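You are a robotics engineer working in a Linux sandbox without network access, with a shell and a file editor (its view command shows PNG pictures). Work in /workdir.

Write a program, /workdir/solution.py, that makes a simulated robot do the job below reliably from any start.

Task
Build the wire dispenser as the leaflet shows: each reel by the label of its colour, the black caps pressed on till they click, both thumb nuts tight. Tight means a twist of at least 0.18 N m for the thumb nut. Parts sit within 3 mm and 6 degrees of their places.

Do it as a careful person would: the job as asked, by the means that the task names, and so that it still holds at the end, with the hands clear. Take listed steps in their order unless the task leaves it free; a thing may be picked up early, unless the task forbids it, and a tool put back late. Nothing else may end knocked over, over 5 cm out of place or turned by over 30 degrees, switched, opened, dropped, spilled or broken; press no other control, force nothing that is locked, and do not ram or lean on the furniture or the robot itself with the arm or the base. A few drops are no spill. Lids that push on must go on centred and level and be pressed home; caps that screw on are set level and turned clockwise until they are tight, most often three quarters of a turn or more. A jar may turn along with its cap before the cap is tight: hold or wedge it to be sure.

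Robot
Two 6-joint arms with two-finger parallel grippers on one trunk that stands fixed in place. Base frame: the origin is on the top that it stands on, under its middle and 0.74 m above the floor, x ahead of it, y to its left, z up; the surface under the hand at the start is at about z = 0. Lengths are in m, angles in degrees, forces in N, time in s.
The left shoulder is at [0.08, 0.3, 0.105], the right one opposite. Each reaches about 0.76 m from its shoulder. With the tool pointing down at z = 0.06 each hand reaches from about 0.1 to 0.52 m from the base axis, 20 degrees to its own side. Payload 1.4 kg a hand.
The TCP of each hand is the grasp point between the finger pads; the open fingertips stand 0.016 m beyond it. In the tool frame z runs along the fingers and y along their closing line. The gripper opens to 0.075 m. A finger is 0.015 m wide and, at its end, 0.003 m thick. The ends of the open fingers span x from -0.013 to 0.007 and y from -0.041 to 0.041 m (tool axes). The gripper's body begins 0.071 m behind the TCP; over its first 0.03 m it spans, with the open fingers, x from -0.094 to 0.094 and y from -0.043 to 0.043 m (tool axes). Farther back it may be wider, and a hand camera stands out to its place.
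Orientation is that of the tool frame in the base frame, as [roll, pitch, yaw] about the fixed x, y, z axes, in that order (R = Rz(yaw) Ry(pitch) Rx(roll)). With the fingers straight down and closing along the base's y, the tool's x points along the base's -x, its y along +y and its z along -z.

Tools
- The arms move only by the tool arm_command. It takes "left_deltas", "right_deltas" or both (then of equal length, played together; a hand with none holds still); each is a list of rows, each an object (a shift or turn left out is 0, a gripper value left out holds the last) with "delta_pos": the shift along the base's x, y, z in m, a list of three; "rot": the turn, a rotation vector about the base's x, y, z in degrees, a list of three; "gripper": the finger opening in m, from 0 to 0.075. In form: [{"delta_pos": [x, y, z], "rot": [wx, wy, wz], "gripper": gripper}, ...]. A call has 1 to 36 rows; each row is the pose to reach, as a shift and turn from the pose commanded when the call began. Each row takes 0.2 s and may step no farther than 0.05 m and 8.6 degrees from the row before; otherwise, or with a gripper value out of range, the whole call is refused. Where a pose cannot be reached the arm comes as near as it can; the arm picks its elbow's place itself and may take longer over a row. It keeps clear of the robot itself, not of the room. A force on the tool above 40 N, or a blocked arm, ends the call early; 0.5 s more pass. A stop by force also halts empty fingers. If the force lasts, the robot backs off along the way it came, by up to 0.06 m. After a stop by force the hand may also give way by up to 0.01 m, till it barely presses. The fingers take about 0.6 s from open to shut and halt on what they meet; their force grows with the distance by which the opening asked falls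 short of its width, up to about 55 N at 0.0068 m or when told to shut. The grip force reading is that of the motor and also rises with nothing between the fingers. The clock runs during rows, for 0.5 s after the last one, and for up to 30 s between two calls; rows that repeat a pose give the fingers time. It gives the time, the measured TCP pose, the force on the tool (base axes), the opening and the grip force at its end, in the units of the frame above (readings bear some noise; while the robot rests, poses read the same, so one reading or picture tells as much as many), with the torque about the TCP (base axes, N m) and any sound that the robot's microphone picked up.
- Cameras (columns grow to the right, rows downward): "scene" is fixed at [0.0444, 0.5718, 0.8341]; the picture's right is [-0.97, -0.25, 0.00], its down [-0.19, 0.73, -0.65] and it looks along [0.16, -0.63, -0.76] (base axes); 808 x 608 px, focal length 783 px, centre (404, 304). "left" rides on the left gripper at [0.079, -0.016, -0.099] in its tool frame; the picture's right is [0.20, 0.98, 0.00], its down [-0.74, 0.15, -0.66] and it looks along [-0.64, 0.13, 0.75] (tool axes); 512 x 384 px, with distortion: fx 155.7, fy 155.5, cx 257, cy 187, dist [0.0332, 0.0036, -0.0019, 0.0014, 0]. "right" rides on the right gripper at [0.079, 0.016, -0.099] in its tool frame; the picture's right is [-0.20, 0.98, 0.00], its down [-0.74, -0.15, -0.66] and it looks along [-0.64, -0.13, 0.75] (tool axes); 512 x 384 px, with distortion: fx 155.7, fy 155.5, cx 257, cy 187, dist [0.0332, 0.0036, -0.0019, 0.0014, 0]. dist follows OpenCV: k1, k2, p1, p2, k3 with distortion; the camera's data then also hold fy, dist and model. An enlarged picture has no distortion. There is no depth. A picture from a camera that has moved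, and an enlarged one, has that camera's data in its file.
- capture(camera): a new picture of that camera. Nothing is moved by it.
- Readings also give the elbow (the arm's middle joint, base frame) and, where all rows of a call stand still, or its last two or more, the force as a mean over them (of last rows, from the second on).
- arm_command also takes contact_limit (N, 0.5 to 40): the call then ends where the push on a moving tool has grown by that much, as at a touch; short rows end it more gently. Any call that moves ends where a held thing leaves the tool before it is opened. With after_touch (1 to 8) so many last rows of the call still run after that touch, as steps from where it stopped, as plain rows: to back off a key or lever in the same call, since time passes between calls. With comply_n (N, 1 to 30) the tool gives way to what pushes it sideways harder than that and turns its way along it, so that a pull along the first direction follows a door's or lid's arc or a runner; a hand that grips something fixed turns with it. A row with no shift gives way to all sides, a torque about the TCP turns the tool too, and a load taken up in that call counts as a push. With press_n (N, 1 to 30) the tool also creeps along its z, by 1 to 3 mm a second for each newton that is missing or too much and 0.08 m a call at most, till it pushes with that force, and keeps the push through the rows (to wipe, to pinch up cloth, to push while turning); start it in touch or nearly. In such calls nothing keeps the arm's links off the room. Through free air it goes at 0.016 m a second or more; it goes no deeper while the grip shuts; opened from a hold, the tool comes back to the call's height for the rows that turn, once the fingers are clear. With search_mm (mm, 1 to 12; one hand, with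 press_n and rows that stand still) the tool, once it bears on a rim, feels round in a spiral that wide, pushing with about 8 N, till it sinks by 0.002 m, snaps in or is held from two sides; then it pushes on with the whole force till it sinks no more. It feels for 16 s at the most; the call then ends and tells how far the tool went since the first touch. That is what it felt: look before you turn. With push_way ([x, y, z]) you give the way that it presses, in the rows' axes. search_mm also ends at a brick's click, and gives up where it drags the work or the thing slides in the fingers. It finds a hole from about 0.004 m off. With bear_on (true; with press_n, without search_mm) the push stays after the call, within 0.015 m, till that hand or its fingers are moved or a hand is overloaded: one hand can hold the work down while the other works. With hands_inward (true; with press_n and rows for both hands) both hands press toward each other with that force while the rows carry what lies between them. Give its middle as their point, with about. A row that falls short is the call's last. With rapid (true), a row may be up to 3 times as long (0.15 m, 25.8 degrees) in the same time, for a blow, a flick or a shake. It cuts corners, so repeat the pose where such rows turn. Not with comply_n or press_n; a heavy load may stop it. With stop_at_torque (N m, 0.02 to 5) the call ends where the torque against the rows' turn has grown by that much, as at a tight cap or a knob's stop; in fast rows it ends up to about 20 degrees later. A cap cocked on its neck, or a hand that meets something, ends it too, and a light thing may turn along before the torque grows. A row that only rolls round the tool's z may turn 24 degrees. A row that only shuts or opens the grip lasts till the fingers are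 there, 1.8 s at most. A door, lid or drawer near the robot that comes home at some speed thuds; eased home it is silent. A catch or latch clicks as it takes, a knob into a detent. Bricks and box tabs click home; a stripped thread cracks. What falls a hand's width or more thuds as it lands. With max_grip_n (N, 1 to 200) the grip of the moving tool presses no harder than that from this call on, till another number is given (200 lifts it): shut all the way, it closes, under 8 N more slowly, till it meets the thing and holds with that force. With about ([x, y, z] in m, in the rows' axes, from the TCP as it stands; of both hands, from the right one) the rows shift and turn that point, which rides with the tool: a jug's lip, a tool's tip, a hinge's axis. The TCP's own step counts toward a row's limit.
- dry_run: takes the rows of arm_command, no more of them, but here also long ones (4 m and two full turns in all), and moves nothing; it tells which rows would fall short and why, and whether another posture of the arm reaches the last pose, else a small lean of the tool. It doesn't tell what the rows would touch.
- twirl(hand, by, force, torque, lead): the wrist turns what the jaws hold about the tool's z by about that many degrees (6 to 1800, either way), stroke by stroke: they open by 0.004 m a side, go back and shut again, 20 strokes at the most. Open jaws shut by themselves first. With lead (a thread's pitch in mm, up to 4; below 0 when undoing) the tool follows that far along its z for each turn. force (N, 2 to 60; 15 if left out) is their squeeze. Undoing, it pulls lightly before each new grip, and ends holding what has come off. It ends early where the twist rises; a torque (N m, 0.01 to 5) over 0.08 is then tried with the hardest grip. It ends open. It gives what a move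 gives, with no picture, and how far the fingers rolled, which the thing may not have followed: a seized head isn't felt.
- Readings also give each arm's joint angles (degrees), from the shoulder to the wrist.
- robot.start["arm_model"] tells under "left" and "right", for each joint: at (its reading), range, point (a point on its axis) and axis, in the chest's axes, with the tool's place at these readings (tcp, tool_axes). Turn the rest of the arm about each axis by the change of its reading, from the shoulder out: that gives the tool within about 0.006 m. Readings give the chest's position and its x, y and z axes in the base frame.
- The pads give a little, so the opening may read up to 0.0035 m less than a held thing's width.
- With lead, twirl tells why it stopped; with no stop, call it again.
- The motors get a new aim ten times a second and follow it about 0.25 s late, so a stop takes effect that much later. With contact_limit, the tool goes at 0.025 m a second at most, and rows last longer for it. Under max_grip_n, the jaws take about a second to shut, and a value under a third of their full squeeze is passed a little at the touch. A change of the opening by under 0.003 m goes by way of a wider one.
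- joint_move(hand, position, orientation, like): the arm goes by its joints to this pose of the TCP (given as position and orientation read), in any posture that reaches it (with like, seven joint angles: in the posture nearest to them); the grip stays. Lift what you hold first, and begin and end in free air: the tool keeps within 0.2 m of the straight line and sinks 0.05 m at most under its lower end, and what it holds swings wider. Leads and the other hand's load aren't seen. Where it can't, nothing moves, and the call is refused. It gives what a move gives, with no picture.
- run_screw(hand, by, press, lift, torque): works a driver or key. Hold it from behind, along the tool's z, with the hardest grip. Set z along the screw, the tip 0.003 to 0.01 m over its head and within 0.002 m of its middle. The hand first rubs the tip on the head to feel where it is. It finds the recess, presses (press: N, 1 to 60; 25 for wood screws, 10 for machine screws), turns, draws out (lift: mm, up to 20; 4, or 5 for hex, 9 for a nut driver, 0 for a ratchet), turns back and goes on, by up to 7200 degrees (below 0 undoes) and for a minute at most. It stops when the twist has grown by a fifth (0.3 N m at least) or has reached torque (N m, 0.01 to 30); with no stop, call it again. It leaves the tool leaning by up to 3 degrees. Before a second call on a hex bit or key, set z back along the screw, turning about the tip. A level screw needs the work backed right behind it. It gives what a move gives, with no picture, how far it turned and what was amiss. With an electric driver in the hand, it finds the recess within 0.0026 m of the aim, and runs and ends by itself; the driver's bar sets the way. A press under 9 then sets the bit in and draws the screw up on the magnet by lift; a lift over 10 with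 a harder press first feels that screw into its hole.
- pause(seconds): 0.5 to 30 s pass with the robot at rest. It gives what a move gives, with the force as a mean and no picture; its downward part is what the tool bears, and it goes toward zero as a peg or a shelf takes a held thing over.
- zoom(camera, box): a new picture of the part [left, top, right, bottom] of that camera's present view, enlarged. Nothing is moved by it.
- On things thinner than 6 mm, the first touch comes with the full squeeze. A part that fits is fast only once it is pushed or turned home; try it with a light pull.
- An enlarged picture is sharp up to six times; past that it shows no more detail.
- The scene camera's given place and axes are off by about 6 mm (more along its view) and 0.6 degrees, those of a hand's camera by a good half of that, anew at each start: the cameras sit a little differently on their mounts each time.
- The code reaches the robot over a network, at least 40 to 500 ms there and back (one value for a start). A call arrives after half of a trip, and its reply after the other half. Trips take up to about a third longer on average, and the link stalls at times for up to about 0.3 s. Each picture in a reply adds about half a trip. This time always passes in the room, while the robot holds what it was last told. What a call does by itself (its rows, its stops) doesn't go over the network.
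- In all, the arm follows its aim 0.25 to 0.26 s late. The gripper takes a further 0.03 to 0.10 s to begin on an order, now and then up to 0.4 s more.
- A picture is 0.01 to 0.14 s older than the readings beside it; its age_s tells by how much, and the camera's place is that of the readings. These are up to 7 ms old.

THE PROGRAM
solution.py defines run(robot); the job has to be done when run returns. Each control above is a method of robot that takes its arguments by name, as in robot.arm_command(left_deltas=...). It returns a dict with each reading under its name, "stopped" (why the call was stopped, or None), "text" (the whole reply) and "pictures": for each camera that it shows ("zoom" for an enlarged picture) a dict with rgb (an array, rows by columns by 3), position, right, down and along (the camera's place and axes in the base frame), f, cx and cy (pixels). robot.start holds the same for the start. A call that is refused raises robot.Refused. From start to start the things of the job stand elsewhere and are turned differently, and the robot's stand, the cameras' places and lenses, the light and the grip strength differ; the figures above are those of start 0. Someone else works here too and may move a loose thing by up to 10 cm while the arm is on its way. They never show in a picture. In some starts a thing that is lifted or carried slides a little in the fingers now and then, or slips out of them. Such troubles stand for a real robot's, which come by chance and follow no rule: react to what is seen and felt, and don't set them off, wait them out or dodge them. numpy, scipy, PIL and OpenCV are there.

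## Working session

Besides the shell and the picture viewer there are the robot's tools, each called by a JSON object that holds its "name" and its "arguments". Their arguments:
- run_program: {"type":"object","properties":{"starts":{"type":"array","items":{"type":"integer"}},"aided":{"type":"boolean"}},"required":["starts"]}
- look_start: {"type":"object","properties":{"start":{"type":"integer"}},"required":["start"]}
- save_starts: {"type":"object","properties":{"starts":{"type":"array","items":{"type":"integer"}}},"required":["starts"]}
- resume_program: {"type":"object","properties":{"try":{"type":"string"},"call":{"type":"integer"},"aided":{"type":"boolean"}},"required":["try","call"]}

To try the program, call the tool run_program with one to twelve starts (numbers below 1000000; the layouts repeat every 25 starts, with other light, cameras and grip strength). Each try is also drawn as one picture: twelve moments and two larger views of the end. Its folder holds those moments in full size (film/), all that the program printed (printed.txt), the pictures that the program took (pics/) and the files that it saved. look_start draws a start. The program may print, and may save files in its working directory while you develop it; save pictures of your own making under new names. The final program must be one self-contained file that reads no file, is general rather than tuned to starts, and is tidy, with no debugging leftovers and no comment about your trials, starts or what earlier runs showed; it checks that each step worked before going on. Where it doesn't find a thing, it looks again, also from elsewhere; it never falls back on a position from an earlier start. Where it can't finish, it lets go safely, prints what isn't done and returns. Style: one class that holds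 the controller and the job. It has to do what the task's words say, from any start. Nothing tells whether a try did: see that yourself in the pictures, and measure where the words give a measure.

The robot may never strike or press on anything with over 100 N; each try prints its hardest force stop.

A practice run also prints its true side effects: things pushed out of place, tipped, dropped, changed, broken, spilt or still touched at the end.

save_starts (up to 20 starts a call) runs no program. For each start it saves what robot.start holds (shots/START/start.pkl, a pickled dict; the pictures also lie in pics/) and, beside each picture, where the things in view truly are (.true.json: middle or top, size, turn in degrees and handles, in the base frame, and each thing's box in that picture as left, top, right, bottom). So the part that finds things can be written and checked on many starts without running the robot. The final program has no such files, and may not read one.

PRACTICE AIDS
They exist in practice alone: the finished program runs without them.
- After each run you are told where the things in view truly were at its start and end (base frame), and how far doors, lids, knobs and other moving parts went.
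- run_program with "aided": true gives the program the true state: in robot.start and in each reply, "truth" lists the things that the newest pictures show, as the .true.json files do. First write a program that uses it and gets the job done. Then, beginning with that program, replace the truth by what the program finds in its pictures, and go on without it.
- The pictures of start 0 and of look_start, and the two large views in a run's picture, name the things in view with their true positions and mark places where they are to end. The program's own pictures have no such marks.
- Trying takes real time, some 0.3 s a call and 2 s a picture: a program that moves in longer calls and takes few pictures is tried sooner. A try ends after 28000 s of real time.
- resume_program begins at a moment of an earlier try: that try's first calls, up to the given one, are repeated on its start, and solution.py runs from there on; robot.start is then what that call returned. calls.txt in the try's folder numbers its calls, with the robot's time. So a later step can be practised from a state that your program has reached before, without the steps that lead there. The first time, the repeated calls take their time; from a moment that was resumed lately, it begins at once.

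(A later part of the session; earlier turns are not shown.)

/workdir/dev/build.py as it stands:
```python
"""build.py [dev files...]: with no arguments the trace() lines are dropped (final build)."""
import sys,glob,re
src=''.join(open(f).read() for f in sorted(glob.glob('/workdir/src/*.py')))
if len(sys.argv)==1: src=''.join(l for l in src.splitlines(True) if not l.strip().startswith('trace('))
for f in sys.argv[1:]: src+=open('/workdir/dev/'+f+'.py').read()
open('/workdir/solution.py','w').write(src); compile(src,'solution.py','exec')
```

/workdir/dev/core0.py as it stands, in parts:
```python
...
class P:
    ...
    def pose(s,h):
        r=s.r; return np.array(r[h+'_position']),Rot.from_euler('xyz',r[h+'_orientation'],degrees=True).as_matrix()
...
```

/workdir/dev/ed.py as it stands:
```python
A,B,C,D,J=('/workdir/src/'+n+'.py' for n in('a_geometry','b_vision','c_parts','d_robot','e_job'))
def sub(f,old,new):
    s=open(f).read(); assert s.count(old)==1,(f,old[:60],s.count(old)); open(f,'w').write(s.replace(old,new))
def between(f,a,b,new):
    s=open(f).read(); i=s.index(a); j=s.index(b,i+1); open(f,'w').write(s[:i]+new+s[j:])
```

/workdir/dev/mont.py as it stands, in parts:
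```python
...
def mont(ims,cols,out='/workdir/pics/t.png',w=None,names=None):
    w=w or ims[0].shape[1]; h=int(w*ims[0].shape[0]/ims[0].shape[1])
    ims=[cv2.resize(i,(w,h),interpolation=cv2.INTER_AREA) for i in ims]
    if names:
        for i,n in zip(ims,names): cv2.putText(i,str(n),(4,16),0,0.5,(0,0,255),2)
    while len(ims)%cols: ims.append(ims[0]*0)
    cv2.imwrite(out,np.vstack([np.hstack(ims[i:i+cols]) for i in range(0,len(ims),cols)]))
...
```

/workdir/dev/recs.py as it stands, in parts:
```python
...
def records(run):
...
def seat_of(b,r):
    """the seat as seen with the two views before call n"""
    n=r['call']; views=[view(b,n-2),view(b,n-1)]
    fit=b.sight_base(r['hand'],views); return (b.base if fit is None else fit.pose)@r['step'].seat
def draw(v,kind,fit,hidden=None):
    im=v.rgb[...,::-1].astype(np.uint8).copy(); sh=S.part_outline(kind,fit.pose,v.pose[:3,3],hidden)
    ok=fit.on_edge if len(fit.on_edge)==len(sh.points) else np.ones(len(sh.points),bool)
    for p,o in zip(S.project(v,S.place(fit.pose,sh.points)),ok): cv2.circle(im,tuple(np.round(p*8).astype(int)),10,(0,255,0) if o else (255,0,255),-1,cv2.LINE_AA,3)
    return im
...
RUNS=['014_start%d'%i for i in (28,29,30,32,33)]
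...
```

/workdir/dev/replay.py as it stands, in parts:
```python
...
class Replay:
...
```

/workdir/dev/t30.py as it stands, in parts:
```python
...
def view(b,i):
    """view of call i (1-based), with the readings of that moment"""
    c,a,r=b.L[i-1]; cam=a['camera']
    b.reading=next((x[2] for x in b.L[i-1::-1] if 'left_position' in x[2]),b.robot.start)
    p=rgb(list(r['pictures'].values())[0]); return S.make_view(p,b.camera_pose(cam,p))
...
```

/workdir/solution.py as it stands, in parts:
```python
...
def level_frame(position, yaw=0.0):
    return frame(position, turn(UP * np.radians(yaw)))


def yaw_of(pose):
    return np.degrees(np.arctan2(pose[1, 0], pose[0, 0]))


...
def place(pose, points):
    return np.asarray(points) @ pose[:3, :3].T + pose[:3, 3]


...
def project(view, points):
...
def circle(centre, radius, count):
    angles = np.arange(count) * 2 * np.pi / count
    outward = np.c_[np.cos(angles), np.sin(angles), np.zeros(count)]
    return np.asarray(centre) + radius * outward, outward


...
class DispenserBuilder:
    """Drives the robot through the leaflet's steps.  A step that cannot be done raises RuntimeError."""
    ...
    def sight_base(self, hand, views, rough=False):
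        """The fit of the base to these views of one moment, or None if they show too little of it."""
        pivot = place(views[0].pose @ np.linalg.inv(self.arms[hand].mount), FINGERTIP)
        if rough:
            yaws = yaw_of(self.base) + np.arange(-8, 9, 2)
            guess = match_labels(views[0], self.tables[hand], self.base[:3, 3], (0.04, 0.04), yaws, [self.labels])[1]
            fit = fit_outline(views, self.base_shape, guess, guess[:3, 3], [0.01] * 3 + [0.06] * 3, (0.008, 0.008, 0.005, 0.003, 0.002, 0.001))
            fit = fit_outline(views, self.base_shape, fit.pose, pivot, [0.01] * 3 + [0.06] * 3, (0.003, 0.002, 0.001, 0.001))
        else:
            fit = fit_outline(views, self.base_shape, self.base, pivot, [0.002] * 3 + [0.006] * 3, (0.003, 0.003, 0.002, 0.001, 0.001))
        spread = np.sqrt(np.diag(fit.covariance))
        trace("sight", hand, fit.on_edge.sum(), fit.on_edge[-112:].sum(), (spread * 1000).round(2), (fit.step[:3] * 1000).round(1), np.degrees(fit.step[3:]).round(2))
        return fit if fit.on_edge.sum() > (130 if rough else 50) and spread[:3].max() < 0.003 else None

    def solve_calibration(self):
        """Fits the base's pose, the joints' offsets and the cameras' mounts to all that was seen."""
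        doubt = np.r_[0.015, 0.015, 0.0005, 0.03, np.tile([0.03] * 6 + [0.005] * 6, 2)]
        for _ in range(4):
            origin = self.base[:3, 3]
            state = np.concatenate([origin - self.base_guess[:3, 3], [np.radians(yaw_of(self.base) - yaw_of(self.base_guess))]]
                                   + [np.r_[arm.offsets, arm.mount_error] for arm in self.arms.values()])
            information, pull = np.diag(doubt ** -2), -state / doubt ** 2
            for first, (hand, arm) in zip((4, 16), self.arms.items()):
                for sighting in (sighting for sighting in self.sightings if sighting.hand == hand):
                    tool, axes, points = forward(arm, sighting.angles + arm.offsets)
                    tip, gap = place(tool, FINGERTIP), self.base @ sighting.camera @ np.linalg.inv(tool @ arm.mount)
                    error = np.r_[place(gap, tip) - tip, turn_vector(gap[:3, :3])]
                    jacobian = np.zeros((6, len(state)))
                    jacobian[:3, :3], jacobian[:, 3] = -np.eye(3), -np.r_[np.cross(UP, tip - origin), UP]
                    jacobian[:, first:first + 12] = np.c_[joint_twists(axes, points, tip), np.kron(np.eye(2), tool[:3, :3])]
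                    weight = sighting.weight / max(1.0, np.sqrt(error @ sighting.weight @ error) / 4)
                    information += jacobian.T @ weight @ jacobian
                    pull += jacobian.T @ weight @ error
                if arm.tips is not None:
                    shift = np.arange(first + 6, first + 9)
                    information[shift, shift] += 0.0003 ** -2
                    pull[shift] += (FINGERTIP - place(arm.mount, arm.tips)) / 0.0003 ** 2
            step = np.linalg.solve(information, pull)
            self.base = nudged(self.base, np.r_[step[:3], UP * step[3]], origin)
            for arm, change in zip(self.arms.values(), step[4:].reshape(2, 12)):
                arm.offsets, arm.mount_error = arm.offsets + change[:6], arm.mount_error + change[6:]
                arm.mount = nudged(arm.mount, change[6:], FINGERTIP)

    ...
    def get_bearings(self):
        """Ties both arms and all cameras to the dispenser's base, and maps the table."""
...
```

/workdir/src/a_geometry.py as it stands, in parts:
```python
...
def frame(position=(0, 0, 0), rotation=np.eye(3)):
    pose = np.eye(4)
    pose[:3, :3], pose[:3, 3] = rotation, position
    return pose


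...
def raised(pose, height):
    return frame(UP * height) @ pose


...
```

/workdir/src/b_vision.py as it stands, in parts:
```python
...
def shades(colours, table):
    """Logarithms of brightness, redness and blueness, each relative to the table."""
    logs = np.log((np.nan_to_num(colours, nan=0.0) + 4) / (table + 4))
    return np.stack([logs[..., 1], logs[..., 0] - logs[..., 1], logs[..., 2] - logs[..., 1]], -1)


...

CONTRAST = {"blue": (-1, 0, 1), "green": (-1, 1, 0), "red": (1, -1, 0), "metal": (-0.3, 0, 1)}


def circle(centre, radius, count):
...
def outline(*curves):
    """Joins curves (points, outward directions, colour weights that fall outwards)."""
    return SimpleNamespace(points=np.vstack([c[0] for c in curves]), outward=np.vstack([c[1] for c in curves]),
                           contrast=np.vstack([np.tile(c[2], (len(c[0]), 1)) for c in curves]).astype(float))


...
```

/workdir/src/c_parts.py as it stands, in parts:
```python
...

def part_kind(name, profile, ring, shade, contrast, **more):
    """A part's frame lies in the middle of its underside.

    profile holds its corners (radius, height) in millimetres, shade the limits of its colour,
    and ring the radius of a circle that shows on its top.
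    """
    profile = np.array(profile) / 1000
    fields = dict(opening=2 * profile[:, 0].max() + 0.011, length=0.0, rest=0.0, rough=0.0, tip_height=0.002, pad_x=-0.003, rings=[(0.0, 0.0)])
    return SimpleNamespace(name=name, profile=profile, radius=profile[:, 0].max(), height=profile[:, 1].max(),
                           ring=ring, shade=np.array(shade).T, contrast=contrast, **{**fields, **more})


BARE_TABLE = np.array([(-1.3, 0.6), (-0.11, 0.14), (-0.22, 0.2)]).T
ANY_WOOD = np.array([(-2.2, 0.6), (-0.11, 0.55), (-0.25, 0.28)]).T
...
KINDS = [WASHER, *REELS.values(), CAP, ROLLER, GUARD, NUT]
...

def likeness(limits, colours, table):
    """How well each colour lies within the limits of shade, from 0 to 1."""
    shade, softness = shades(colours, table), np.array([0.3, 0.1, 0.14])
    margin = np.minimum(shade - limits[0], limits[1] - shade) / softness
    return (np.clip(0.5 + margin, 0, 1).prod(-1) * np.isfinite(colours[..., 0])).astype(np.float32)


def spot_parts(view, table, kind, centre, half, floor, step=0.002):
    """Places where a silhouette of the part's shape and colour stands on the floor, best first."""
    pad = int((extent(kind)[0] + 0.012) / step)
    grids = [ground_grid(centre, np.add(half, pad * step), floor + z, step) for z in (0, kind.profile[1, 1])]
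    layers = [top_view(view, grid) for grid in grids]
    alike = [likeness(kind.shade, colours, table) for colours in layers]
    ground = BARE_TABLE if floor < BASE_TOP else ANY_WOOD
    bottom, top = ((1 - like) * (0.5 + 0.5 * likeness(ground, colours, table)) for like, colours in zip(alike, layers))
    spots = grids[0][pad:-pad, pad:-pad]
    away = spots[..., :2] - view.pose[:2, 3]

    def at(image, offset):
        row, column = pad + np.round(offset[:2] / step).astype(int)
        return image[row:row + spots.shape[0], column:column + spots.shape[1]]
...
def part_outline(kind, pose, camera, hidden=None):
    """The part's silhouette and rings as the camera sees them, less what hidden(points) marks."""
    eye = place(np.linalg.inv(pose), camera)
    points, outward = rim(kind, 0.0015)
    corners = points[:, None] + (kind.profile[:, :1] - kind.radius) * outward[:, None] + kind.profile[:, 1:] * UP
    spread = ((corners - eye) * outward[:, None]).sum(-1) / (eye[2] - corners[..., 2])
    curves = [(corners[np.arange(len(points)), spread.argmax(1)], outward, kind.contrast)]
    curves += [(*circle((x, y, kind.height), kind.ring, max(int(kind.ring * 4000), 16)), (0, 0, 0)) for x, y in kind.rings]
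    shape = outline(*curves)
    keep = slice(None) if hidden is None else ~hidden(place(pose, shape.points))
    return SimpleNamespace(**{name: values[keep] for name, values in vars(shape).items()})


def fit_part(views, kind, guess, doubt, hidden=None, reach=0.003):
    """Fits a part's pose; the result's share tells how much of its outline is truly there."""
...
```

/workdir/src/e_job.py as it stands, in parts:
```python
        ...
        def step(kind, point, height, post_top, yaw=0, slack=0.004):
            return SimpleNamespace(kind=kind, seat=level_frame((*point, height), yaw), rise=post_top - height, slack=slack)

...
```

```bash
cd /workdir
cd dev && cat > t38.py <<'EOF'
from recs import *
for run in RUNS:
    b,R=records(run); H=[r for r in R if 'line' in r]
    for i,(c,a,r) in enumerate(b.L,1):
        if c=='arm_command' and 'press_n' in a:
            pre=[h for h in H if h['call']<i]; post=[h for h in H if h['call']>i]
            if not pre or not post or i-pre[-1]['call']>3 or post[0]['call']-i>1: continue
            k=pre[-1]['kind'].name
            if k not in('thumb nut','black cap') and 'sank' not in r['text']: continue
            t0=next(x[2]['time'] for x in b.L[i-2::-1] if 'time' in x[2]); hand=pre[-1]['hand']
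            p0=next(x[2][hand+'_position'] for x in b.L[i-2::-1] if hand+'_position' in x[2])
            print(run[-2:],i,k,'search' if 'search_mm' in a else 'press ',len(a[hand+'_deltas']),'dt %.1f'%(r['time']-t0),pre[-1]['line'],'->',post[0]['line'],'moved',((np.array(r[hand+'_position'])-p0)*1000).round(1),'SANK' if 'sank' in r['text'] else '')
EOF
python3 t38.py
```

```text
28 371 black cap press  6 dt 3.0 [ -0.3   0.7 -12.9] -> [ 0.3  0.6 -1.4] moved [ -0.7   0.7 -11.7] 
28 400 black cap press  6 dt 3.0 [ -0.1  -0.6 -13.7] -> [-0.4 -0.5 -1.2] moved [ -0.5   0.7 -12. ] 
28 430 black cap press  6 dt 3.2 [ -0.1  -0.6 -12.8] -> [ 0.1 -0.3 -2.6] moved [  0.1  -0.2 -10.5] 
28 663 thumb nut press  6 dt 3.3 [ -0.4  -0.7 -13.1] -> [-3.  -1.2 -8.2] moved [ 0.  -0.9 -4.3] 
28 667 thumb nut search 6 dt 18.0 [-3.  -1.2 -8.2] -> [ 0.6 -0.7 -8.8] moved [-1.   0.2 -0.2] 
28 671 thumb nut search 6 dt 18.0 [ 0.6 -0.7 -8.8] -> [-0.1  0.3 -8.8] moved [ 0.7  0.3 -1.1] 
28 685 thumb nut press  5 dt 2.8 [ -0.6   0.4 -11.3] -> [ 3.   1.3 -5.8] moved [-0.5  1.1 -5.8] 
28 800 thumb nut press  6 dt 3.1 [  0.    0.6 -14.7] -> [-0.2 -0.6 -7.9] moved [-0.3  0.7 -5.9] 
29 354 black cap press  5 dt 2.2 [  0.1   0.2 -11.3] -> [-0.6 -0.3 -2. ] moved [ 0.6  0.4 -9. ] 
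29 418 black cap press  6 dt 2.4 [ -0.6   0.5 -12.9] -> [-0.9 -0.2 -1.3] moved [ -0.1  -0.1 -11.3] 
29 461 black cap press  6 dt 2.4 [  0.1   0.7 -13. ] -> [-0.4  0.4 -2.8] moved [  0.7  -0.3 -10.2] 
29 732 thumb nut press  7 dt 2.8 [ -0.6   0.4 -15.8] -> [ 0.2 -0.4 -8. ] moved [-0.5 -0.2 -7.3] 
29 818 thumb nut press  6 dt 2.5 [ -0.1  -0.1 -14.5] -> [-0.6  0.8 -8. ] moved [ 0.  -0.3 -8.2] 
29 896 thumb nut press  7 dt 2.7 [ -0.5  -0.3 -15.6] -> [-1.4 -0.2 -4.6] moved [  0.4   0.4 -12. ] 
30 341 green reel search 6 dt 5.1 [ -1.7  -0.1 -31. ] -> [-0.9 -0.2  0. ] moved [ -0.3   0.1 -30.7] SANK
30 413 red reel search 6 dt 9.9 [ -1.6  -0.4 -31.2] -> [ 0.5  0.1 -0.2] moved [ -1.7   1.6 -31.2] SANK
30 441 black cap press  6 dt 3.1 [  0.1  -0.6 -12.7] -> [-0.2  0.  -2.1] moved [  0.4  -0.5 -11.1] 
30 475 black cap press  6 dt 3.1 [  0.2   0.1 -12.6] -> [-0.4 -0.1 -1.3] moved [  0.5   0.1 -11.5] 
30 511 black cap press  6 dt 3.1 [ -0.2  -0.2 -13.4] -> [-0.2 -0.  -1.5] moved [  0.1   0.  -11.3] 
30 677 thumb nut press  7 dt 3.3 [ -0.4  -0.1 -15.7] -> [-0.3  0.9 -6.9] moved [-0.4 -0.4 -9.1] 
30 788 thumb nut press  7 dt 3.5 [ -0.    0.4 -15.8] -> [-0.   0.1 -5.6] moved [ 0.3 -1.  -8.7] 
32 267 felt washer search 6 dt 4.1 [  0.1  -0.1 -50.3] -> [ -0.8  -0.8 -42.4] moved [ 1.1  0.4 -8.3] SANK
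32 414 felt washer search 6 dt 9.8 [  3.7  -1.  -48.1] -> [-2.8  1.3 -3.7] moved [  3.6  -1.4 -46.7] SANK
32 501 felt washer search 6 dt 9.0 [  1.6   0.3 -38.8] -> [-1.8 -0.7  1. ] moved [  2.9   0.5 -38.4] SANK
33 157 felt washer search 6 dt 5.0 [  1.4  -0.7 -38.8] -> [ 0.7 -0.5 -0.1] moved [  0.7  -1.  -37.9] SANK
33 400 black cap press  6 dt 2.7 [  0.1   0.  -12.3] -> [ 1.5  1.1 -8.6] moved [-1.  -1.5 -3.7] 
33 404 black cap search 6 dt 4.7 [ 1.5  1.1 -8.6] -> [-0.3 -0.2  0.2] moved [ 1.7  1.  -8.7] SANK
33 444 black cap press  6 dt 2.8 [ -0.4   0.6 -13.6] -> [-0.3  0.2 -1.7] moved [  0.4   0.5 -10.8] 
33 553 black cap press  5 dt 2.4 [  0.3  -0.7 -10.9] -> [-0.8 -0.4 -3.1] moved [-0.2 -0.3 -7.6] 
33 813 thumb nut press  6 dt 2.8 [ -0.2  -0.  -14.2] -> [ -0.3   0.9 -10. ] moved [-0.5  0.  -5.4] 
33 817 thumb nut search 6 dt 18.3 [ -0.3   0.9 -10. ] -> [-0.8  0.2 -7.2] moved [-0.6  1.3 -6.9] 
33 943 thumb nut press  7 dt 3.0 [  0.4  -0.4 -15.3] -> [-0.1 -0.5 -5.9] moved [  0.2   0.8 -10.7] 
```

```bash
cd /workdir && PYTHONPATH=dev python3 - <<'EOF'
from ed import *
sub(D,"(0.003, 0.003, 0.002, 0.001, 0.001))\n        spread","(0.007, 0.005, 0.003, 0.002, 0.001, 0.001))\n        spread")
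sub(D,"weight = sighting.weight / max(1.0, np.sqrt(error @ sighting.weight @ error) / 4)","weight = sighting.weight / (1 + error @ sighting.weight @ error / 20)")
EOF
python3 dev/build.py hook; cd dev; cat > t39.py <<'EOF'
from recs import *
import solution
for run in ('014_start32','014_start28','014_start30'):
    rp=Replay(run); c=S.DispenserBuilder(rp); c.survey=lambda:None; c.get_bearings()
    b,R=records(run); old=b.base; b.arms,b.base=c.arms,c.base; E=[]
    print(run,c.base[:3,3].round(4),S.yaw_of(c.base),[np.degrees(a.offsets).round(1) for a in c.arms.values()])
    for r in [r for r in R if r['what']=='seated']:
        E.append((seat_of(b,r)-b.base@r['step'].seat)[:3,3]*1000)
    print(np.round(E,1).T)
EOF
python3 t39.py
cat > t40.py <<'EOF'
from recs import *
ims=[];names=[]
for run,n in (('014_start28',773),('014_start30',767),('014_start30',878),('014_start33',909),('014_start33',1033),('014_start28',778)):
    b,R=records(run); r=next(r for r in R if r['call']==n)
    seat=seat_of(b,r) if r['what']=='seated' else S.level_frame(r['pos']/1000); v=view(b,n)
    im=cv2.resize(v.rgb[...,::-1].astype(np.uint8),None,fx=2,fy=2,interpolation=cv2.INTER_CUBIC)
    for rad,z,col in ((11.9,14,(0,255,0)),(12.9,12.9,(255,0,0)),(12.9,5.1,(255,255,0)),(3.3,14,(0,0,255))):
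        for p in S.project(v,S.place(seat,S.circle((0,0,z/1000),rad/1000,60)[0])): cv2.circle(im,tuple(np.round((p*2+.5)*8).astype(int)),8,col,-1,cv2.LINE_AA,3)
    c=S.project(v,S.place(seat,(0,0,.01)))*2
    ims.append(cv2.getRectSubPix(im,(480,480),tuple(c))); names.append(n)
mont(ims,3,names=names)
EOF
python3 t40.py
```

```text
014_start32 [ 0.3791 -0.1744  0.0182] 1.4836498665411655 [array([ 0.5, -0.9,  1.5, -2.7, -1.4,  1. ]), array([-1.4,  2.2, -2.3,  3.7,  1.2, -0.6])]
[[ 2.9  3.   0.5  1.2 -0.8  0.9]
 [-0.6 -0.1  1.2 -0.8 -0.   0. ]
 [ 3.7  2.7  3.6  2.7  1.7  2.7]]
  #93 t=74.0 arm_command: None | left hand out of reach, approached as far as the arm can: row 4 (row 4: joint 4 at its end (1 is at the shoulder); short by 0.007 m and 8.0 degrees)
014_start28 [ 0.373  -0.1845  0.0179] -0.5956109655101177 [array([ 0.7, -0. ,  0.8, -0.2,  2.9, -2.8]), array([ 1.3,  1.1, -0.2, -1. ,  2.3, -0.8])]
[[-2.2 -1.2  0.9 -1.1 -0.7  1.4 -1.6  0.3  1.7 -1.1 -3.  -0.3 -1.7 -3.3 -1.9 -1.7]
 [ 2.9  2.   1.   2.7  2.   1.3  2.8  1.2  1.2  1.1  0.2 -0.1  0.3 -0.2 -0.8 -0.6]
 [ 0.3  0.4  0.  -0.8  0.7 -0.1  0.1 -0.1 -0.4  0.5  0.4  0.6 -0.4  0.5  0.3  0.1]]
014_start30 [ 0.3608 -0.201   0.0182] -3.454043517721533 [array([-3.9, -0.2,  1.9,  3.6, -0.2, -1.8]), array([ 4.3,  0.7, -0.8, -3.1,  1.8, -0.6])]
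[[ 1.3  0.  -0.6 -0.5  0.7 -0.1  2.4  0.8  0.4 -0.6 -0.5 -1.5 -1.1 -0.5 -1.8]
 [ 0.2 -1.1 -0.9 -0.9  0.6  0.6  0.7 -0.  -0.5 -0.5  0.4  0.3  0.   0.5  0.5]
 [ 2.2  1.1 -0.2  0.2  1.2 -0.1  0.5  0.9 -0.   1.2  1.1  0.4  0.7  0.6 -0.1]]
```

View /workdir/pics/t.png

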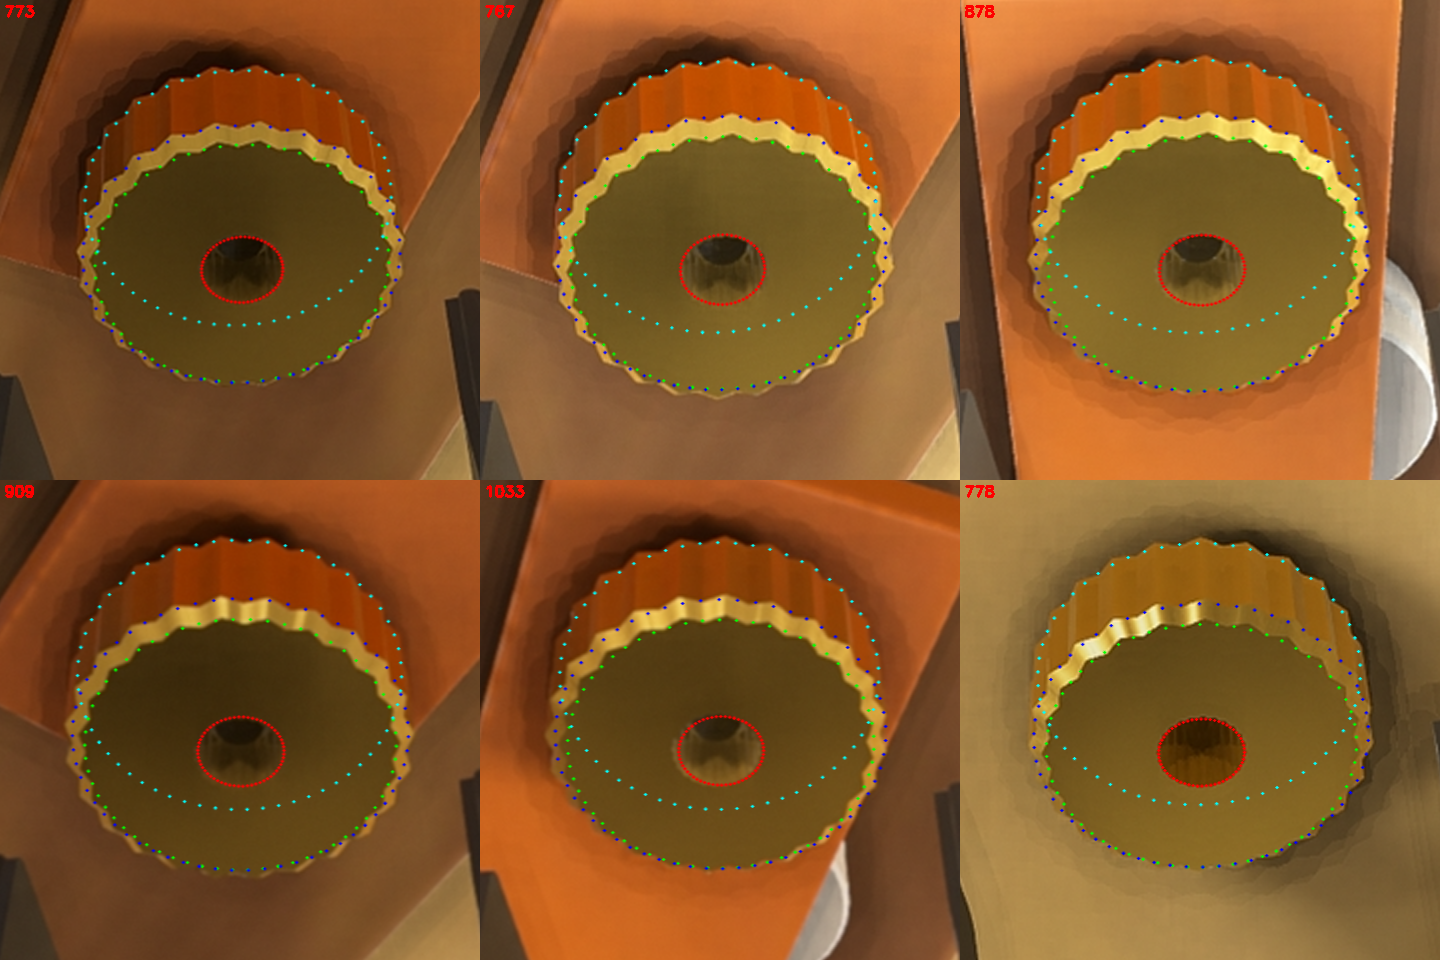

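```bash
cd /workdir && PYTHONPATH=dev python3 - <<'EOF'
from ed import *
between(C,"def part_kind(","BARE_TABLE =",'''def part_kind(name, profile, ring, shades, contrast, **more):
    """A part's frame lies in the middle of its underside.

    profile holds its corners (radius, height) in millimetres, shades the limits of the colours
    that it takes on, and ring the radius of a circle that shows on its top.
    """
    profile = np.array(profile) / 1000
    fields = dict(opening=2 * profile[:, 0].max() + 0.011, length=0.0, rest=0.0, rough=0.0, tip_height=0.002, pad_x=-0.003,
                  rings=[(0.0, 0.0)], bright_bevel=False)
    return SimpleNamespace(name=name, profile=profile, radius=profile[:, 0].max(), height=profile[:, 1].max(),
                           ring=ring, shades=shades, contrast=contrast, **{**fields, **more})


''')
between(C,"BARE_TABLE =","KINDS =",'''BARE_TABLE = [[(-1.3, 0.6), (-0.11, 0.14), (-0.22, 0.2)]]
ANY_WOOD = [[(-2.2, 0.6), (-0.11, 0.55), (-0.25, 0.28)]]
WASHER = part_kind("felt washer", [(20, 0.5), (20, 7.5), (19.4, 8)], 0.00575,
                   [[(-1.4, 0.1), (-0.42, -0.04), (0.24, 0.8)]], (-1, 0, 1), tip_height=0.0015)
CAP = part_kind("black cap", [(11, 0.1), (11, 12), (9, 16)], 0.009,
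                [[(-4, -0.45), (-0.45, 0.05), (0.12, 0.9)]], (-1, 0, 0.7), tip_height=0.0035)
ROLLER = part_kind("nylon roller", [(12, 0.4), (12, 13.4), (11.4, 14)], 0.0033,
                   [[(-0.35, 1.2), (-0.34, -0.02), (0.2, 0.7)]], (-0.5, 0, 1))
NUT = part_kind("thumb nut", [(12.9, 5.1), (12.9, 12.9), (11.9, 14)], 0.0033,
                [[(-1.2, 0.6), (-0.12, 0.3), (-3, -0.24)]], (0.5, 0, -1),
                rough=0.0003, tip_height=0.003, pad_x=-0.001, bright_bevel=True)
GUARD = part_kind("guard", [(17, 0.3), (17, 5.7), (16.7, 6)], 0.0035,
                  [[(-1.5, 0.2), (0.26, 0.9), (-3, -0.16)]], (1, -0.5, -1),
                  length=0.156, rest=0.012, tip_height=0.0003, rings=[(0.062, 0.0), (-0.062, 0.0)])
REELS = {colour: part_kind(colour + " reel", [(28, 0.4), (28, 29.4), (27.4, 30)], 0.006, [[(-2.5, 0.6), *shade]], CONTRAST[colour])
         for colour, shade in (("blue", [(-2, -0.33), (0.75, 3)]), ("green", [(-2, -0.48), (-1, 0.45)]), ("red", [(0.52, 3), (0.05, 1)]))}

''')
between(C,"def likeness(","def spot_parts(",'''def likeness(ranges, colours, table):
    """How well each colour lies within one of these ranges of shade, from 0 to 1."""
    shade, softness = shades(colours, table), np.array([0.3, 0.1, 0.14])
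    margins = [np.minimum(shade - low, high - shade) / softness for low, high in np.swapaxes(ranges, 1, 2)]
    return (np.clip(0.5 + np.array(margins), 0, 1).prod(-1).max(0) * np.isfinite(colours[..., 0])).astype(np.float32)


''')
sub(C,"likeness(kind.shade, ","likeness(kind.shades, ")
sub(C,"""    shape = outline(*curves)
    keep""","""    if kind.bright_bevel:
        near = (outward * (eye - points)).sum(1) > 0
        curves += [(corners[near, -2], outward[near], (0.4, 0.4, 0)), (corners[near, -1], outward[near], (-0.4, -0.4, 0))]
    shape = outline(*curves)
    keep""")
EOF
python3 dev/build.py hook; cd dev; cat > t41.py <<'EOF'
from recs import *
import os
def hid(kind): return lambda p:(np.abs(p[:,1])>0.8*kind.radius)&(p[:,0]<0.012)&(p[:,0]>-0.09)
def held(b,r,grip,doubt=[0.003,0.001,0.003,0.015,0.1,0.015]):
    v=view(b,r['call']); v.pose=b.arms[r['hand']].mount; fits=[]
    for x,z in ((0,0),(0,4),(4,0),(-4,0),(0,-4),(0,8),(4,4),(-4,4)):
        fits.append(S.fit_part([v],r['kind'],S.frame((x/1000,0,z/1000))@grip,doubt,hid(r['kind'])))
        if fits[-1].share>.85: break
    return max(fits,key=lambda f:f.share),v
def cached(run):
    f=f'recs_{run}.pkl'
    b,R=records(run); return b,R
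if __name__=='__main__':
  data=[cached(run) for run in RUNS if run[-2:]!='32']
  for contrast in ((0.5,0,-1),(0,0,0)):
    S.NUT.contrast=contrast; print(contrast)
    for b,R in data:
        take=None
        for r in R:
            if r['kind'] is not S.NUT or r['call']>850 and b is data[1][0]: continue
            if r['what']=='held':
                if r['take'] is not take: take=r['take']; print('\n grip',(take['grip'][:3,3]*1000).round(1),end=' | ')
                f,v=held(b,r,take['grip']); print('%.2f %.1f,%.1f'%(f.share,f.pose[0,3]*1000,f.pose[2,3]*1000),end=' | ')
            elif r['what']=='seated':
                seat=seat_of(b,r); v=view(b,r['call']); f=max([S.fit_part([v],S.NUT,S.raised(seat,u),[.0005,.0005,.004,.02,.02,.02]) for u in (0,.004)],key=lambda f:f.share)
                print('\n   seated %.2f'%f.share,((f.pose-seat)[:3,3]*1000).round(1),end='')
            else:
                f=S.fit_part([view(b,r['call'])],S.NUT,S.level_frame(r['guess']/1000),[.005,.005,.002,1e-4,1e-4,1e-4]); print('\n   loose %.2f'%f.share,(f.pose[:3,3]*1000-r['pos']).round(1),end='')
    print()
EOF
time python3 t41.py
```

```text
(0.5, 0, -1)

   loose 0.84 [-0.1  0.1  0.2]
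   loose 0.94 [-0.   0.1  0. ]
 grip [-0.9  0.  19.5] | 0.87 -0.3,19.7 | 0.94 -0.2,19.5 | 0.85 -0.2,19.5 | 0.93 -0.2,19.6 | 0.91 -0.1,19.5 | 0.89 -0.3,19.6 | 0.90 -0.2,19.6 | 0.96 -0.6,19.1 | 0.96 -0.6,19.0 | 0.98 -0.6,18.8 | 0.95 -0.7,19.0 | 1.00 -0.6,18.8 | 
   seated 0.98 [ 0.1 -0.1  0.1]
   loose 0.83 [-0.2  0.2  0.2]
   loose 0.94 [-0.1  0.2  0.3]
 grip [ 0.1  0.  18.8] | 0.74 -2.0,19.3 | 0.82 0.8,16.2 | 0.82 -0.7,17.8 | 0.83 -1.4,18.7 | 
   seated 0.26 [ 0.  -0.  -1.3]
   seated 0.23 [-0. -0.  3.]
   loose 0.34 [-1.7  0.8  0. ]
   loose 0.28 [-1.7  0.8  0.2]
   loose 0.80 [-0.1  0.1  0.2]
   loose 0.88 [0.  0.1 0. ]
 grip [-0.9  0.  19.6] | 0.85 -3.4,19.9 | 0.80 -3.5,20.0 | 0.85 -4.8,21.6 | 
   seated 0.13 [ 0.  -0.  -0.6]
   seated 0.14 [-0.  -0.   0.2]
   loose 0.96 [-0.  -0.1  0.1]
   loose 0.98 [ 0.1 -0.1  0.1]
 grip [-0.3  0.  19.3] | 0.84 -2.1,20.4 | 0.83 -0.5,18.6 | 0.79 -2.2,20.6 | 0.81 -0.5,18.6 | 0.85 -0.2,18.5 | 
   seated 0.14 [-0.  -0.  -0.3]
   seated 0.12 [-0.  -0.  -0.8]
   loose 0.87 [-0.   0.1  0. ]
   loose 0.91 [ 0.  -0.  -0.1]
 grip [-0.1  0.  18.8] | 0.89 0.2,18.7 | 0.94 0.4,18.5 | 0.98 0.4,18.3 | 
   seated 0.97 [-0.  -0.1  0.4]
   loose 0.92 [0.  0.1 0.1]
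   loose 0.94 [-0.   0.1  0.1]
 grip [ 0.2  0.  20.2] | 0.85 2.1,18.4 | 0.85 1.1,19.6 | 0.87 -0.1,21.8 | 
   seated 0.83 [ 0.1 -0.  -0.1]
   loose 0.81 [-0.   0.   0.1]
   loose 0.93 [ 0.1 -0.  -0.1]
 grip [-0.2  0.  19.1] | 0.83 -4.2,21.7 | 0.87 -2.4,19.6 | 0.85 -1.2,18.3 | 0.90 -2.3,19.6 | 0.86 -2.4,19.6 | 0.83 -1.4,18.3 | 0.82 -3.5,17.2 | 
   seated 0.92 [ 0.1 -0.   0.4]
   loose 0.87 [0.2 0.6 0.6]
   loose 0.91 [0.  0.2 0.2]
 grip [-0.4  0.  19.1] | 0.79 -2.5,19.3 | 0.87 -1.1,17.8 | 0.85 -1.1,17.8 | 0.85 -2.2,19.0 | 0.85 -1.0,17.8 | 
   seated 0.82 [ 0.2 -0.   0. ]
(0, 0, 0)

   loose 0.84 [-0.1  0.2  0.2]
   loose 0.93 [-0.1  0.3  0.3]
 grip [-0.9  0.  19.5] | 0.99 -0.2,19.6 | 0.99 -0.3,19.7 | 0.99 -0.2,19.5 | 1.00 -0.2,19.7 | 0.99 -0.2,19.6 | 0.99 -0.2,19.6 | 0.99 -0.2,19.6 | 0.98 -0.4,18.8 | 0.98 -0.4,18.8 | 1.00 -0.4,18.6 | 0.98 -0.4,18.8 | 0.99 -0.5,18.8 | 
   seated 1.00 [ 0.1 -0.1  0.2]
   loose 0.83 [-0.2  0.3  0.3]
   loose 0.93 [-0.1  0.3  0.3]
 grip [ 0.1  0.  18.8] | 0.99 -0.4,17.4 | 1.00 -0.4,17.5 | 1.00 -0.5,17.5 | 1.00 -0.3,17.4 | 
   seated 0.30 [ 0.  -0.  -1.4]
   seated 0.33 [-0.   0.   5.1]
   loose 0.52 [-1.5  1.1 -0.6]
   loose 0.42 [-1.6  0.3  0.4]
   loose 0.79 [ 0.2 -0.3 -0.8]
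   loose 0.89 [ 0.1  0.  -0.2]
 grip [-0.9  0.  19.6] | 0.96 -2.0,18.3 | 0.98 -1.9,18.3 | 0.96 -1.7,18.1 | 
   seated 0.22 [-0.  -0.  -0.9]
   seated 0.18 [ 0.1  0.  -0.1]
   loose 0.98 [-0.2 -0.4  0.9]
   loose 0.97 [-0.1 -0.3  0.5]
 grip [-0.3  0.  19.3] | 0.96 -0.3,18.3 | 0.99 -0.3,18.5 | 0.96 -0.3,18.4 | 0.99 -0.3,18.5 | 0.99 -0.3,18.5 | 
   seated 0.19 [-0.  -0.  -0.8]
   seated 0.13 [-0.  -0.  -0.6]
   loose 0.88 [ 0.   0.  -0.2]
   loose 0.91 [ 0.2 -0.1 -0.2]
 grip [-0.1  0.  18.8] | 1.00 0.4,18.5 | 1.00 0.4,18.5 | 1.00 0.4,18.3 | 
   seated 0.99 [-0.  -0.1  0.3]
   loose 0.92 [0. 0. 0.]
   loose 0.95 [-0.1  0.2  0.1]
 grip [ 0.2  0.  20.2] | 1.00 1.2,19.4 | 1.00 1.3,19.4 | 1.00 1.2,19.4 | 
   seated 0.99 [ 0.1 -0.1  0. ]
   loose 0.81 [ 0.2  0.1 -0.4]
   loose 0.93 [-0.1  0.   0.2]
 grip [-0.2  0.  19.1] | 0.99 -1.1,18.3 | 0.98 -1.1,18.2 | 0.98 -1.0,18.2 | 0.98 -1.1,18.2 | 0.96 -1.0,18.2 | 0.99 -1.1,18.0 | 0.99 -3.5,17.1 | 
   seated 0.97 [ 0.1 -0.1  0.3]
   loose 0.84 [ 0.1  0.2 -0.2]
   loose 0.87 [-0.  -0.1 -0.3]
 grip [-0.4  0.  19.1] | 0.99 -1.1,17.6 | 1.00 -1.1,17.7 | 1.00 -1.1,17.6 | 0.98 -1.1,17.7 | 0.98 -0.8,17.7 | 
   seated 1.00 [ 0.2 -0.   0. ]
real	0m16.728s
user	0m16.212s
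sys	0m0.647s
```

```bash
cd /workdir && PYTHONPATH=dev python3 - <<'EOF'
from ed import *
sub(C,"(-3, -0.24)]], (0.5, 0, -1),","(-3, -0.24)]], EITHER_WAY,")
sub(C,"16)), (0, 0, 0)) for x, y","16)), EITHER_WAY) for x, y")
sub(B,'"metal": (-0.3, 0, 1)}\n','"metal": (-0.3, 0, 1)}\nEITHER_WAY = (0, 0, 0)\n')
EOF
python3 dev/build.py hook; cd dev; cat > t42.py <<'EOF'
from t41 import *
data=[records(run) for run in RUNS]
seats={}
for kind in S.KINDS[:-1]:
  for contrast in (kind.contrast,(0,0,0)):
    kind.contrast=contrast; G={}; sh=[]; se=[]; lo=[]
    for k,(b,R) in enumerate(data):
        for r in R:
            if r['kind'] is not kind: continue
            if r['what']=='held':
                if len(G.get((k,r['take']['call']),[]))>=4: continue
                f,v=held(b,r,r['take']['grip']); G.setdefault((k,r['take']['call']),[]).append(np.r_[f.pose[:3,3]*1000,(f.pose-r['take']['grip'])[:3,3]*1000]); sh.append(f.share)
            elif r['what']=='seated':
                if (k,r['call']) not in seats: seats[k,r['call']]=seat_of(b,r)
                seat=seats[k,r['call']]; v=view(b,r['call']); f=max([S.fit_part([v],kind,S.raised(seat,u),[.0005,.0005,.004,.02,.02,.02]) for u in (0,.004)],key=lambda f:f.share)
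                se.append((f.share,(f.pose-seat)[2,3]*1000))
            else:
                f=S.fit_part([view(b,r['call'])],kind,S.level_frame(r['guess']/1000,r['yaw']),[.005,.005,.008 if kind.length else .002,1e-4,1e-4,.05 if kind.length else 1e-4]); lo.append(f.share)
    d=np.vstack([np.abs(np.diff(np.array(g)[:-1,:3],axis=0)) for g in G.values() if len(g)>2]); m=np.array([g[0][3:] for g in G.values()])
    print(kind.name,contrast,'held share',np.percentile(sh,[0,10,50]).round(2),'step',np.percentile(d,[50,90],axis=0)[:,[0,2]].round(2).ravel(),'from grasp',np.median(m,0).round(1),m.std(0).round(1),'loose',np.sort(lo)[:4].round(2),np.median(lo).round(2))
    print('    seated',' '.join('%.2f/%.1f'%s for s in se))
EOF
time python3 t42.py
```

```text
felt washer (-1, 0, 1) held share [0.62 0.77 0.94] step [0.04 0.04 0.23 0.31] from grasp [-0.5 -0.2 -1.2] [0.7 0.2 0.7] loose [0.86 0.86 0.86 0.87] 1.0
    seated 0.86/0.4 0.84/0.2 0.84/-0.0 0.83/0.7 0.81/0.3 0.83/0.9 0.83/0.2 0.84/0.3 0.83/0.7 0.84/0.0 0.88/-0.4 0.85/-0.2 0.78/0.6 0.86/0.0 0.84/-0.2 0.85/-0.2 0.83/-0.1
felt washer (0, 0, 0) held share [0.68 0.79 0.96] step [0.04 0.05 0.13 0.15] from grasp [-0.5 -0.2 -1.1] [0.7 0.2 0.7] loose [0.69 0.71 0.76 0.79] 0.88
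    seated 0.83/0.2 0.80/0.1 0.78/-0.3 0.71/0.7 0.69/0.2 0.76/0.9 0.72/0.2 0.78/0.2 0.79/0.6 0.77/-0.2 0.81/-0.8 0.74/-0.3 0.75/0.5 0.84/-0.2 0.82/-0.3 0.77/-0.3 0.77/-0.1
blue reel (-1, 0, 1) held share [0.5  0.67 0.94] step [0.03 0.04 0.07 0.06] from grasp [ 0.1 -0.  -0.9] [0.7 0.2 0.7] loose [0.08 0.08 0.13 0.81] 0.96
    seated 0.95/0.7 0.99/1.1 0.98/-0.3 0.99/0.2 0.97/-0.3
blue reel (0, 0, 0) held share [0.81 0.81 0.9 ] step [0.12 0.12 2.08 1.66] from grasp [ 0.2  0.2 -1.1] [1.6 0.2 1.3] loose [0.09 0.16 0.2  0.78] 0.94
    seated 0.92/0.9 0.99/1.3 0.95/-0.2 0.91/0.4 0.98/-0.0
green reel (-1, 1, 0) held share [0.54 0.71 0.87] step [0.04 0.04 0.09 0.14] from grasp [ 0.6 -0.  -0.8] [1.  0.3 0.7] loose [0.92 0.94 0.94 0.94] 0.98
    seated 0.93/0.1 0.94/0.0 0.94/0.1 0.94/-0.0
green reel (0, 0, 0) held share [0.61 0.82 0.86] step [0.09 0.08 0.15 0.16] from grasp [ 0.4  0.1 -0.4] [1.7 0.3 1.2] loose [0.89 0.91 0.91 0.91] 0.94
    seated 0.88/0.3 0.93/0.3 0.94/0.4 0.91/0.2
red reel (1, -1, 0) held share [0.85 0.86 0.9 ] step [0.04 0.05 0.11 0.13] from grasp [ 0.1  0.1 -1.7] [0.6 0.1 0.5] loose [0.9  0.91 0.93 0.93] 0.95
    seated 0.91/0.2 0.99/0.7 0.94/0.2 0.91/-0.3
red reel (0, 0, 0) held share [0.84 0.86 0.89] step [0.12 0.11 1.78 1.34] from grasp [-0.4 -0.  -1.7] [0.5 0.2 0.2] loose [0.82 0.85 0.85 0.87] 0.91
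    seated 0.87/0.4 0.98/0.9 0.95/0.5 0.87/-0.1
black cap (-1, 0, 0.7) held share [0.71 0.86 0.9 ] step [0.02 0.02 0.11 0.12] from grasp [-0.6  0.  -1.4] [0.7 0.2 0.5] loose [0.82 0.83 0.84 0.84] 0.9
    seated 0.67/-0.1 0.70/0.0 0.72/0.3 0.66/0.0 0.73/0.1 0.82/0.4 0.74/0.8 0.65/0.2 0.76/0.4 0.52/0.0 0.55/0.0 0.70/-0.1 0.12/-1.2 0.09/0.8 0.77/-0.1
black cap (0, 0, 0) held share [0.78 0.87 0.93] step [0.02 0.04 0.12 0.13] from grasp [-0.6  0.  -1.5] [0.8 0.2 0.5] loose [0.83 0.84 0.84 0.85] 0.91
    seated 0.79/-0.1 0.84/0.1 0.77/0.3 0.79/0.0 0.80/0.1 0.83/0.4 0.85/0.9 0.85/0.3 0.84/0.4 0.66/-0.0 0.70/0.0 0.83/-0.1 0.15/-2.0 0.17/4.3 0.80/-0.1
nylon roller (-0.5, 0, 1) held share [0.72 0.78 0.91] step [0.02 0.04 0.1  0.14] from grasp [-0.1  0.1 -0.9] [0.5 0.2 0.4] loose [0.73 0.79 0.88 0.91] 0.98
    seated 0.98/0.3 0.98/0.4 1.00/0.3 0.97/0.6 0.98/1.4 0.98/1.3 1.00/0.5 0.98/0.1 1.00/0.5 0.98/0.6 0.98/0.6 0.95/0.7
nylon roller (0, 0, 0) held share [0.87 0.91 0.98] step [0.02 0.06 0.06 0.13] from grasp [-0.2  0.1 -0.8] [0.5 0.2 0.5] loose [0.85 0.88 0.89 0.89] 0.97
    seated 0.98/0.2 0.98/0.4 0.98/0.2 0.97/0.6 0.98/1.1 0.98/1.2 1.00/0.5 1.00/0.1 1.00/0.4 0.98/0.6 0.98/0.6 0.95/0.7
guard (1, -0.5, -1) held share [0.46 0.49 0.73] step [0.07 0.14 1.69 1.58] from grasp [-0.8  0.  -1.3] [2.1 0.1 0.9] loose [0.51 0.61 0.73 0.76] 0.81
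    seated 0.82/0.1 0.90/1.0 0.78/-0.5 0.89/0.3
guard (0, 0, 0) held share [0.54 0.68 0.78] step [0.01 0.29 0.8  1.1 ] from grasp [-0.7  0.1 -2.2] [1.7 0.1 1.1] loose [0.43 0.64 0.67 0.95] 0.96
    seated 0.87/0.9 0.93/1.1 0.88/0.2 0.86/0.9
real	1m27.820s
user	1m24.474s
sys	0m1.978s
```

```bash
cd /workdir && PYTHONPATH=dev python3 - <<'EOF'
from ed import *
sub(C,"(0.12, 0.9)]], (-1, 0, 0.7),","(0.12, 0.9)]], EITHER_WAY,")
sub(C,"(0.2, 0.7)]], (-0.5, 0, 1))","(0.2, 0.7)]], EITHER_WAY)")
EOF
python3 dev/build.py hook; cd dev; cat > t43.py <<'EOF'
from t41 import *
ims=[];names=[]
for run in RUNS:
    b,R=records(run); last=None
    for r in R:
        kind=r['kind']
        if r['what']=='held' and (kind is S.GUARD or r['share']<.7 and kind is not S.NUT):
            f,v=held(b,r,r['take']['grip'])
            if kind is S.GUARD: print(run[-2:],r['call'],round(f.share,2),(f.pose[:3,3]*1000).round(1),np.degrees(f.step[3:]).round(1),r['line'])
            if f.share<.72 and last is not r['take']: last=r['take']; ims.append(draw(v,kind,f,hid(kind))); names.append(f"{run[-2:]} held {r['call']} {f.share:.2f}")
        if r['what']=='loose' and r['share']<.75 and kind is not S.NUT:
            v=view(b,r['call']); f=S.fit_part([v],kind,S.level_frame(r['guess']/1000,r['yaw']),[.005,.005,.008 if kind.length else .002,1e-4,1e-4,.05 if kind.length else 1e-4])
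            ims.append(draw(v,kind,f)); names.append(f"{run[-2:]} loose {r['call']} {f.share:.2f}")
mont(ims,4,w=450,names=names)
EOF
time python3 t43.py
```

```text
28 592 0.69 [-2.4  0.1 14.2] [0.1 0.6 0.2] [  0.3   1.6 -29.7]
28 598 0.7 [-2.4  0.  14.3] [0.1 0.5 0.2] [  0.9  -0.7 -22.5]
28 603 0.7 [-2.4 -0.  14.1] [0.1 0.1 0.2] [  0.    0.3 -19.3]
28 607 0.67 [-2.7  0.2 13.3] [ 0.  -0.7  0. ] [-0.2  0.4 -9.3]
28 611 0.69 [-2.4  0.1 13.8] [0.1 0.2 0.4] [2.  0.2 0.4]
29 668 0.99 [-2.8  0.1 17.1] [ 0.1 -0.5  0.5] [  0.9   2.  -30. ]
29 673 0.96 [-2.9  0.1 17.1] [ 0.1 -0.4  0.5] [ -0.1  -0.1 -20. ]
29 677 0.84 [-3.   0.2 16. ] [-0.1 -0.9  0.6] [-0.4 -0.3 -7.2]
29 681 0.77 [-2.8  0.2 15. ] [0.  0.7 0.3] [ 0.  -0.2 -1. ]
30 631 0.5 [-5.8 -0.3 15.9] [0.1 0.9 0.4] [  0.8   4.  -30.7]
30 637 0.48 [-1.2 -0.1 13.3] [ 0.1 -0.1  0.3] [ -1.4  -7.9 -23.4]
30 642 0.46 [-1.7 -0.1 13.5] [0.1 0.  0.3] [ -0.3   0.5 -21.3]
30 646 0.66 [-7.4 -0.3 17. ] [0.2 1.4 0.5] [-0.6  0.  -6.3]
30 650 0.63 [-3.8  0.  13.6] [0.1 1.4 0.3] [-0.4 -0.3  0.1]
33 733 0.93 [-2.4  0.  14.6] [0.1 0.  0.1] [ -1.1   1.5 -33.1]
33 739 0.96 [-2.3  0.  14.6] [0.  0.1 0.2] [  0.4   0.7 -20.1]
33 745 0.95 [-2.4  0.  14.6] [0.  0.  0.2] [  1.2  -1.3 -20.2]
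33 751 0.97 [-2.4  0.  14.6] [0.1 0.1 0.2] [  0.7  -0.7 -21.1]
33 757 0.96 [-2.4  0.  14.6] [0.  0.1 0.2] [  0.2   0.5 -20.3]
33 762 0.95 [-2.4  0.  14.6] [0.  0.  0.2] [ -0.    0.5 -19.6]
33 766 0.78 [-2.8 -0.  14.8] [0.  0.1 0.2] [ 0.5  0.1 -4.8]
33 770 0.72 [-2.9 -0.  14.1] [ 0.  -0.2  0.3] [ 0.  -0.2  0. ]
real	0m9.568s
user	0m9.237s
sys	0m0.522s
```

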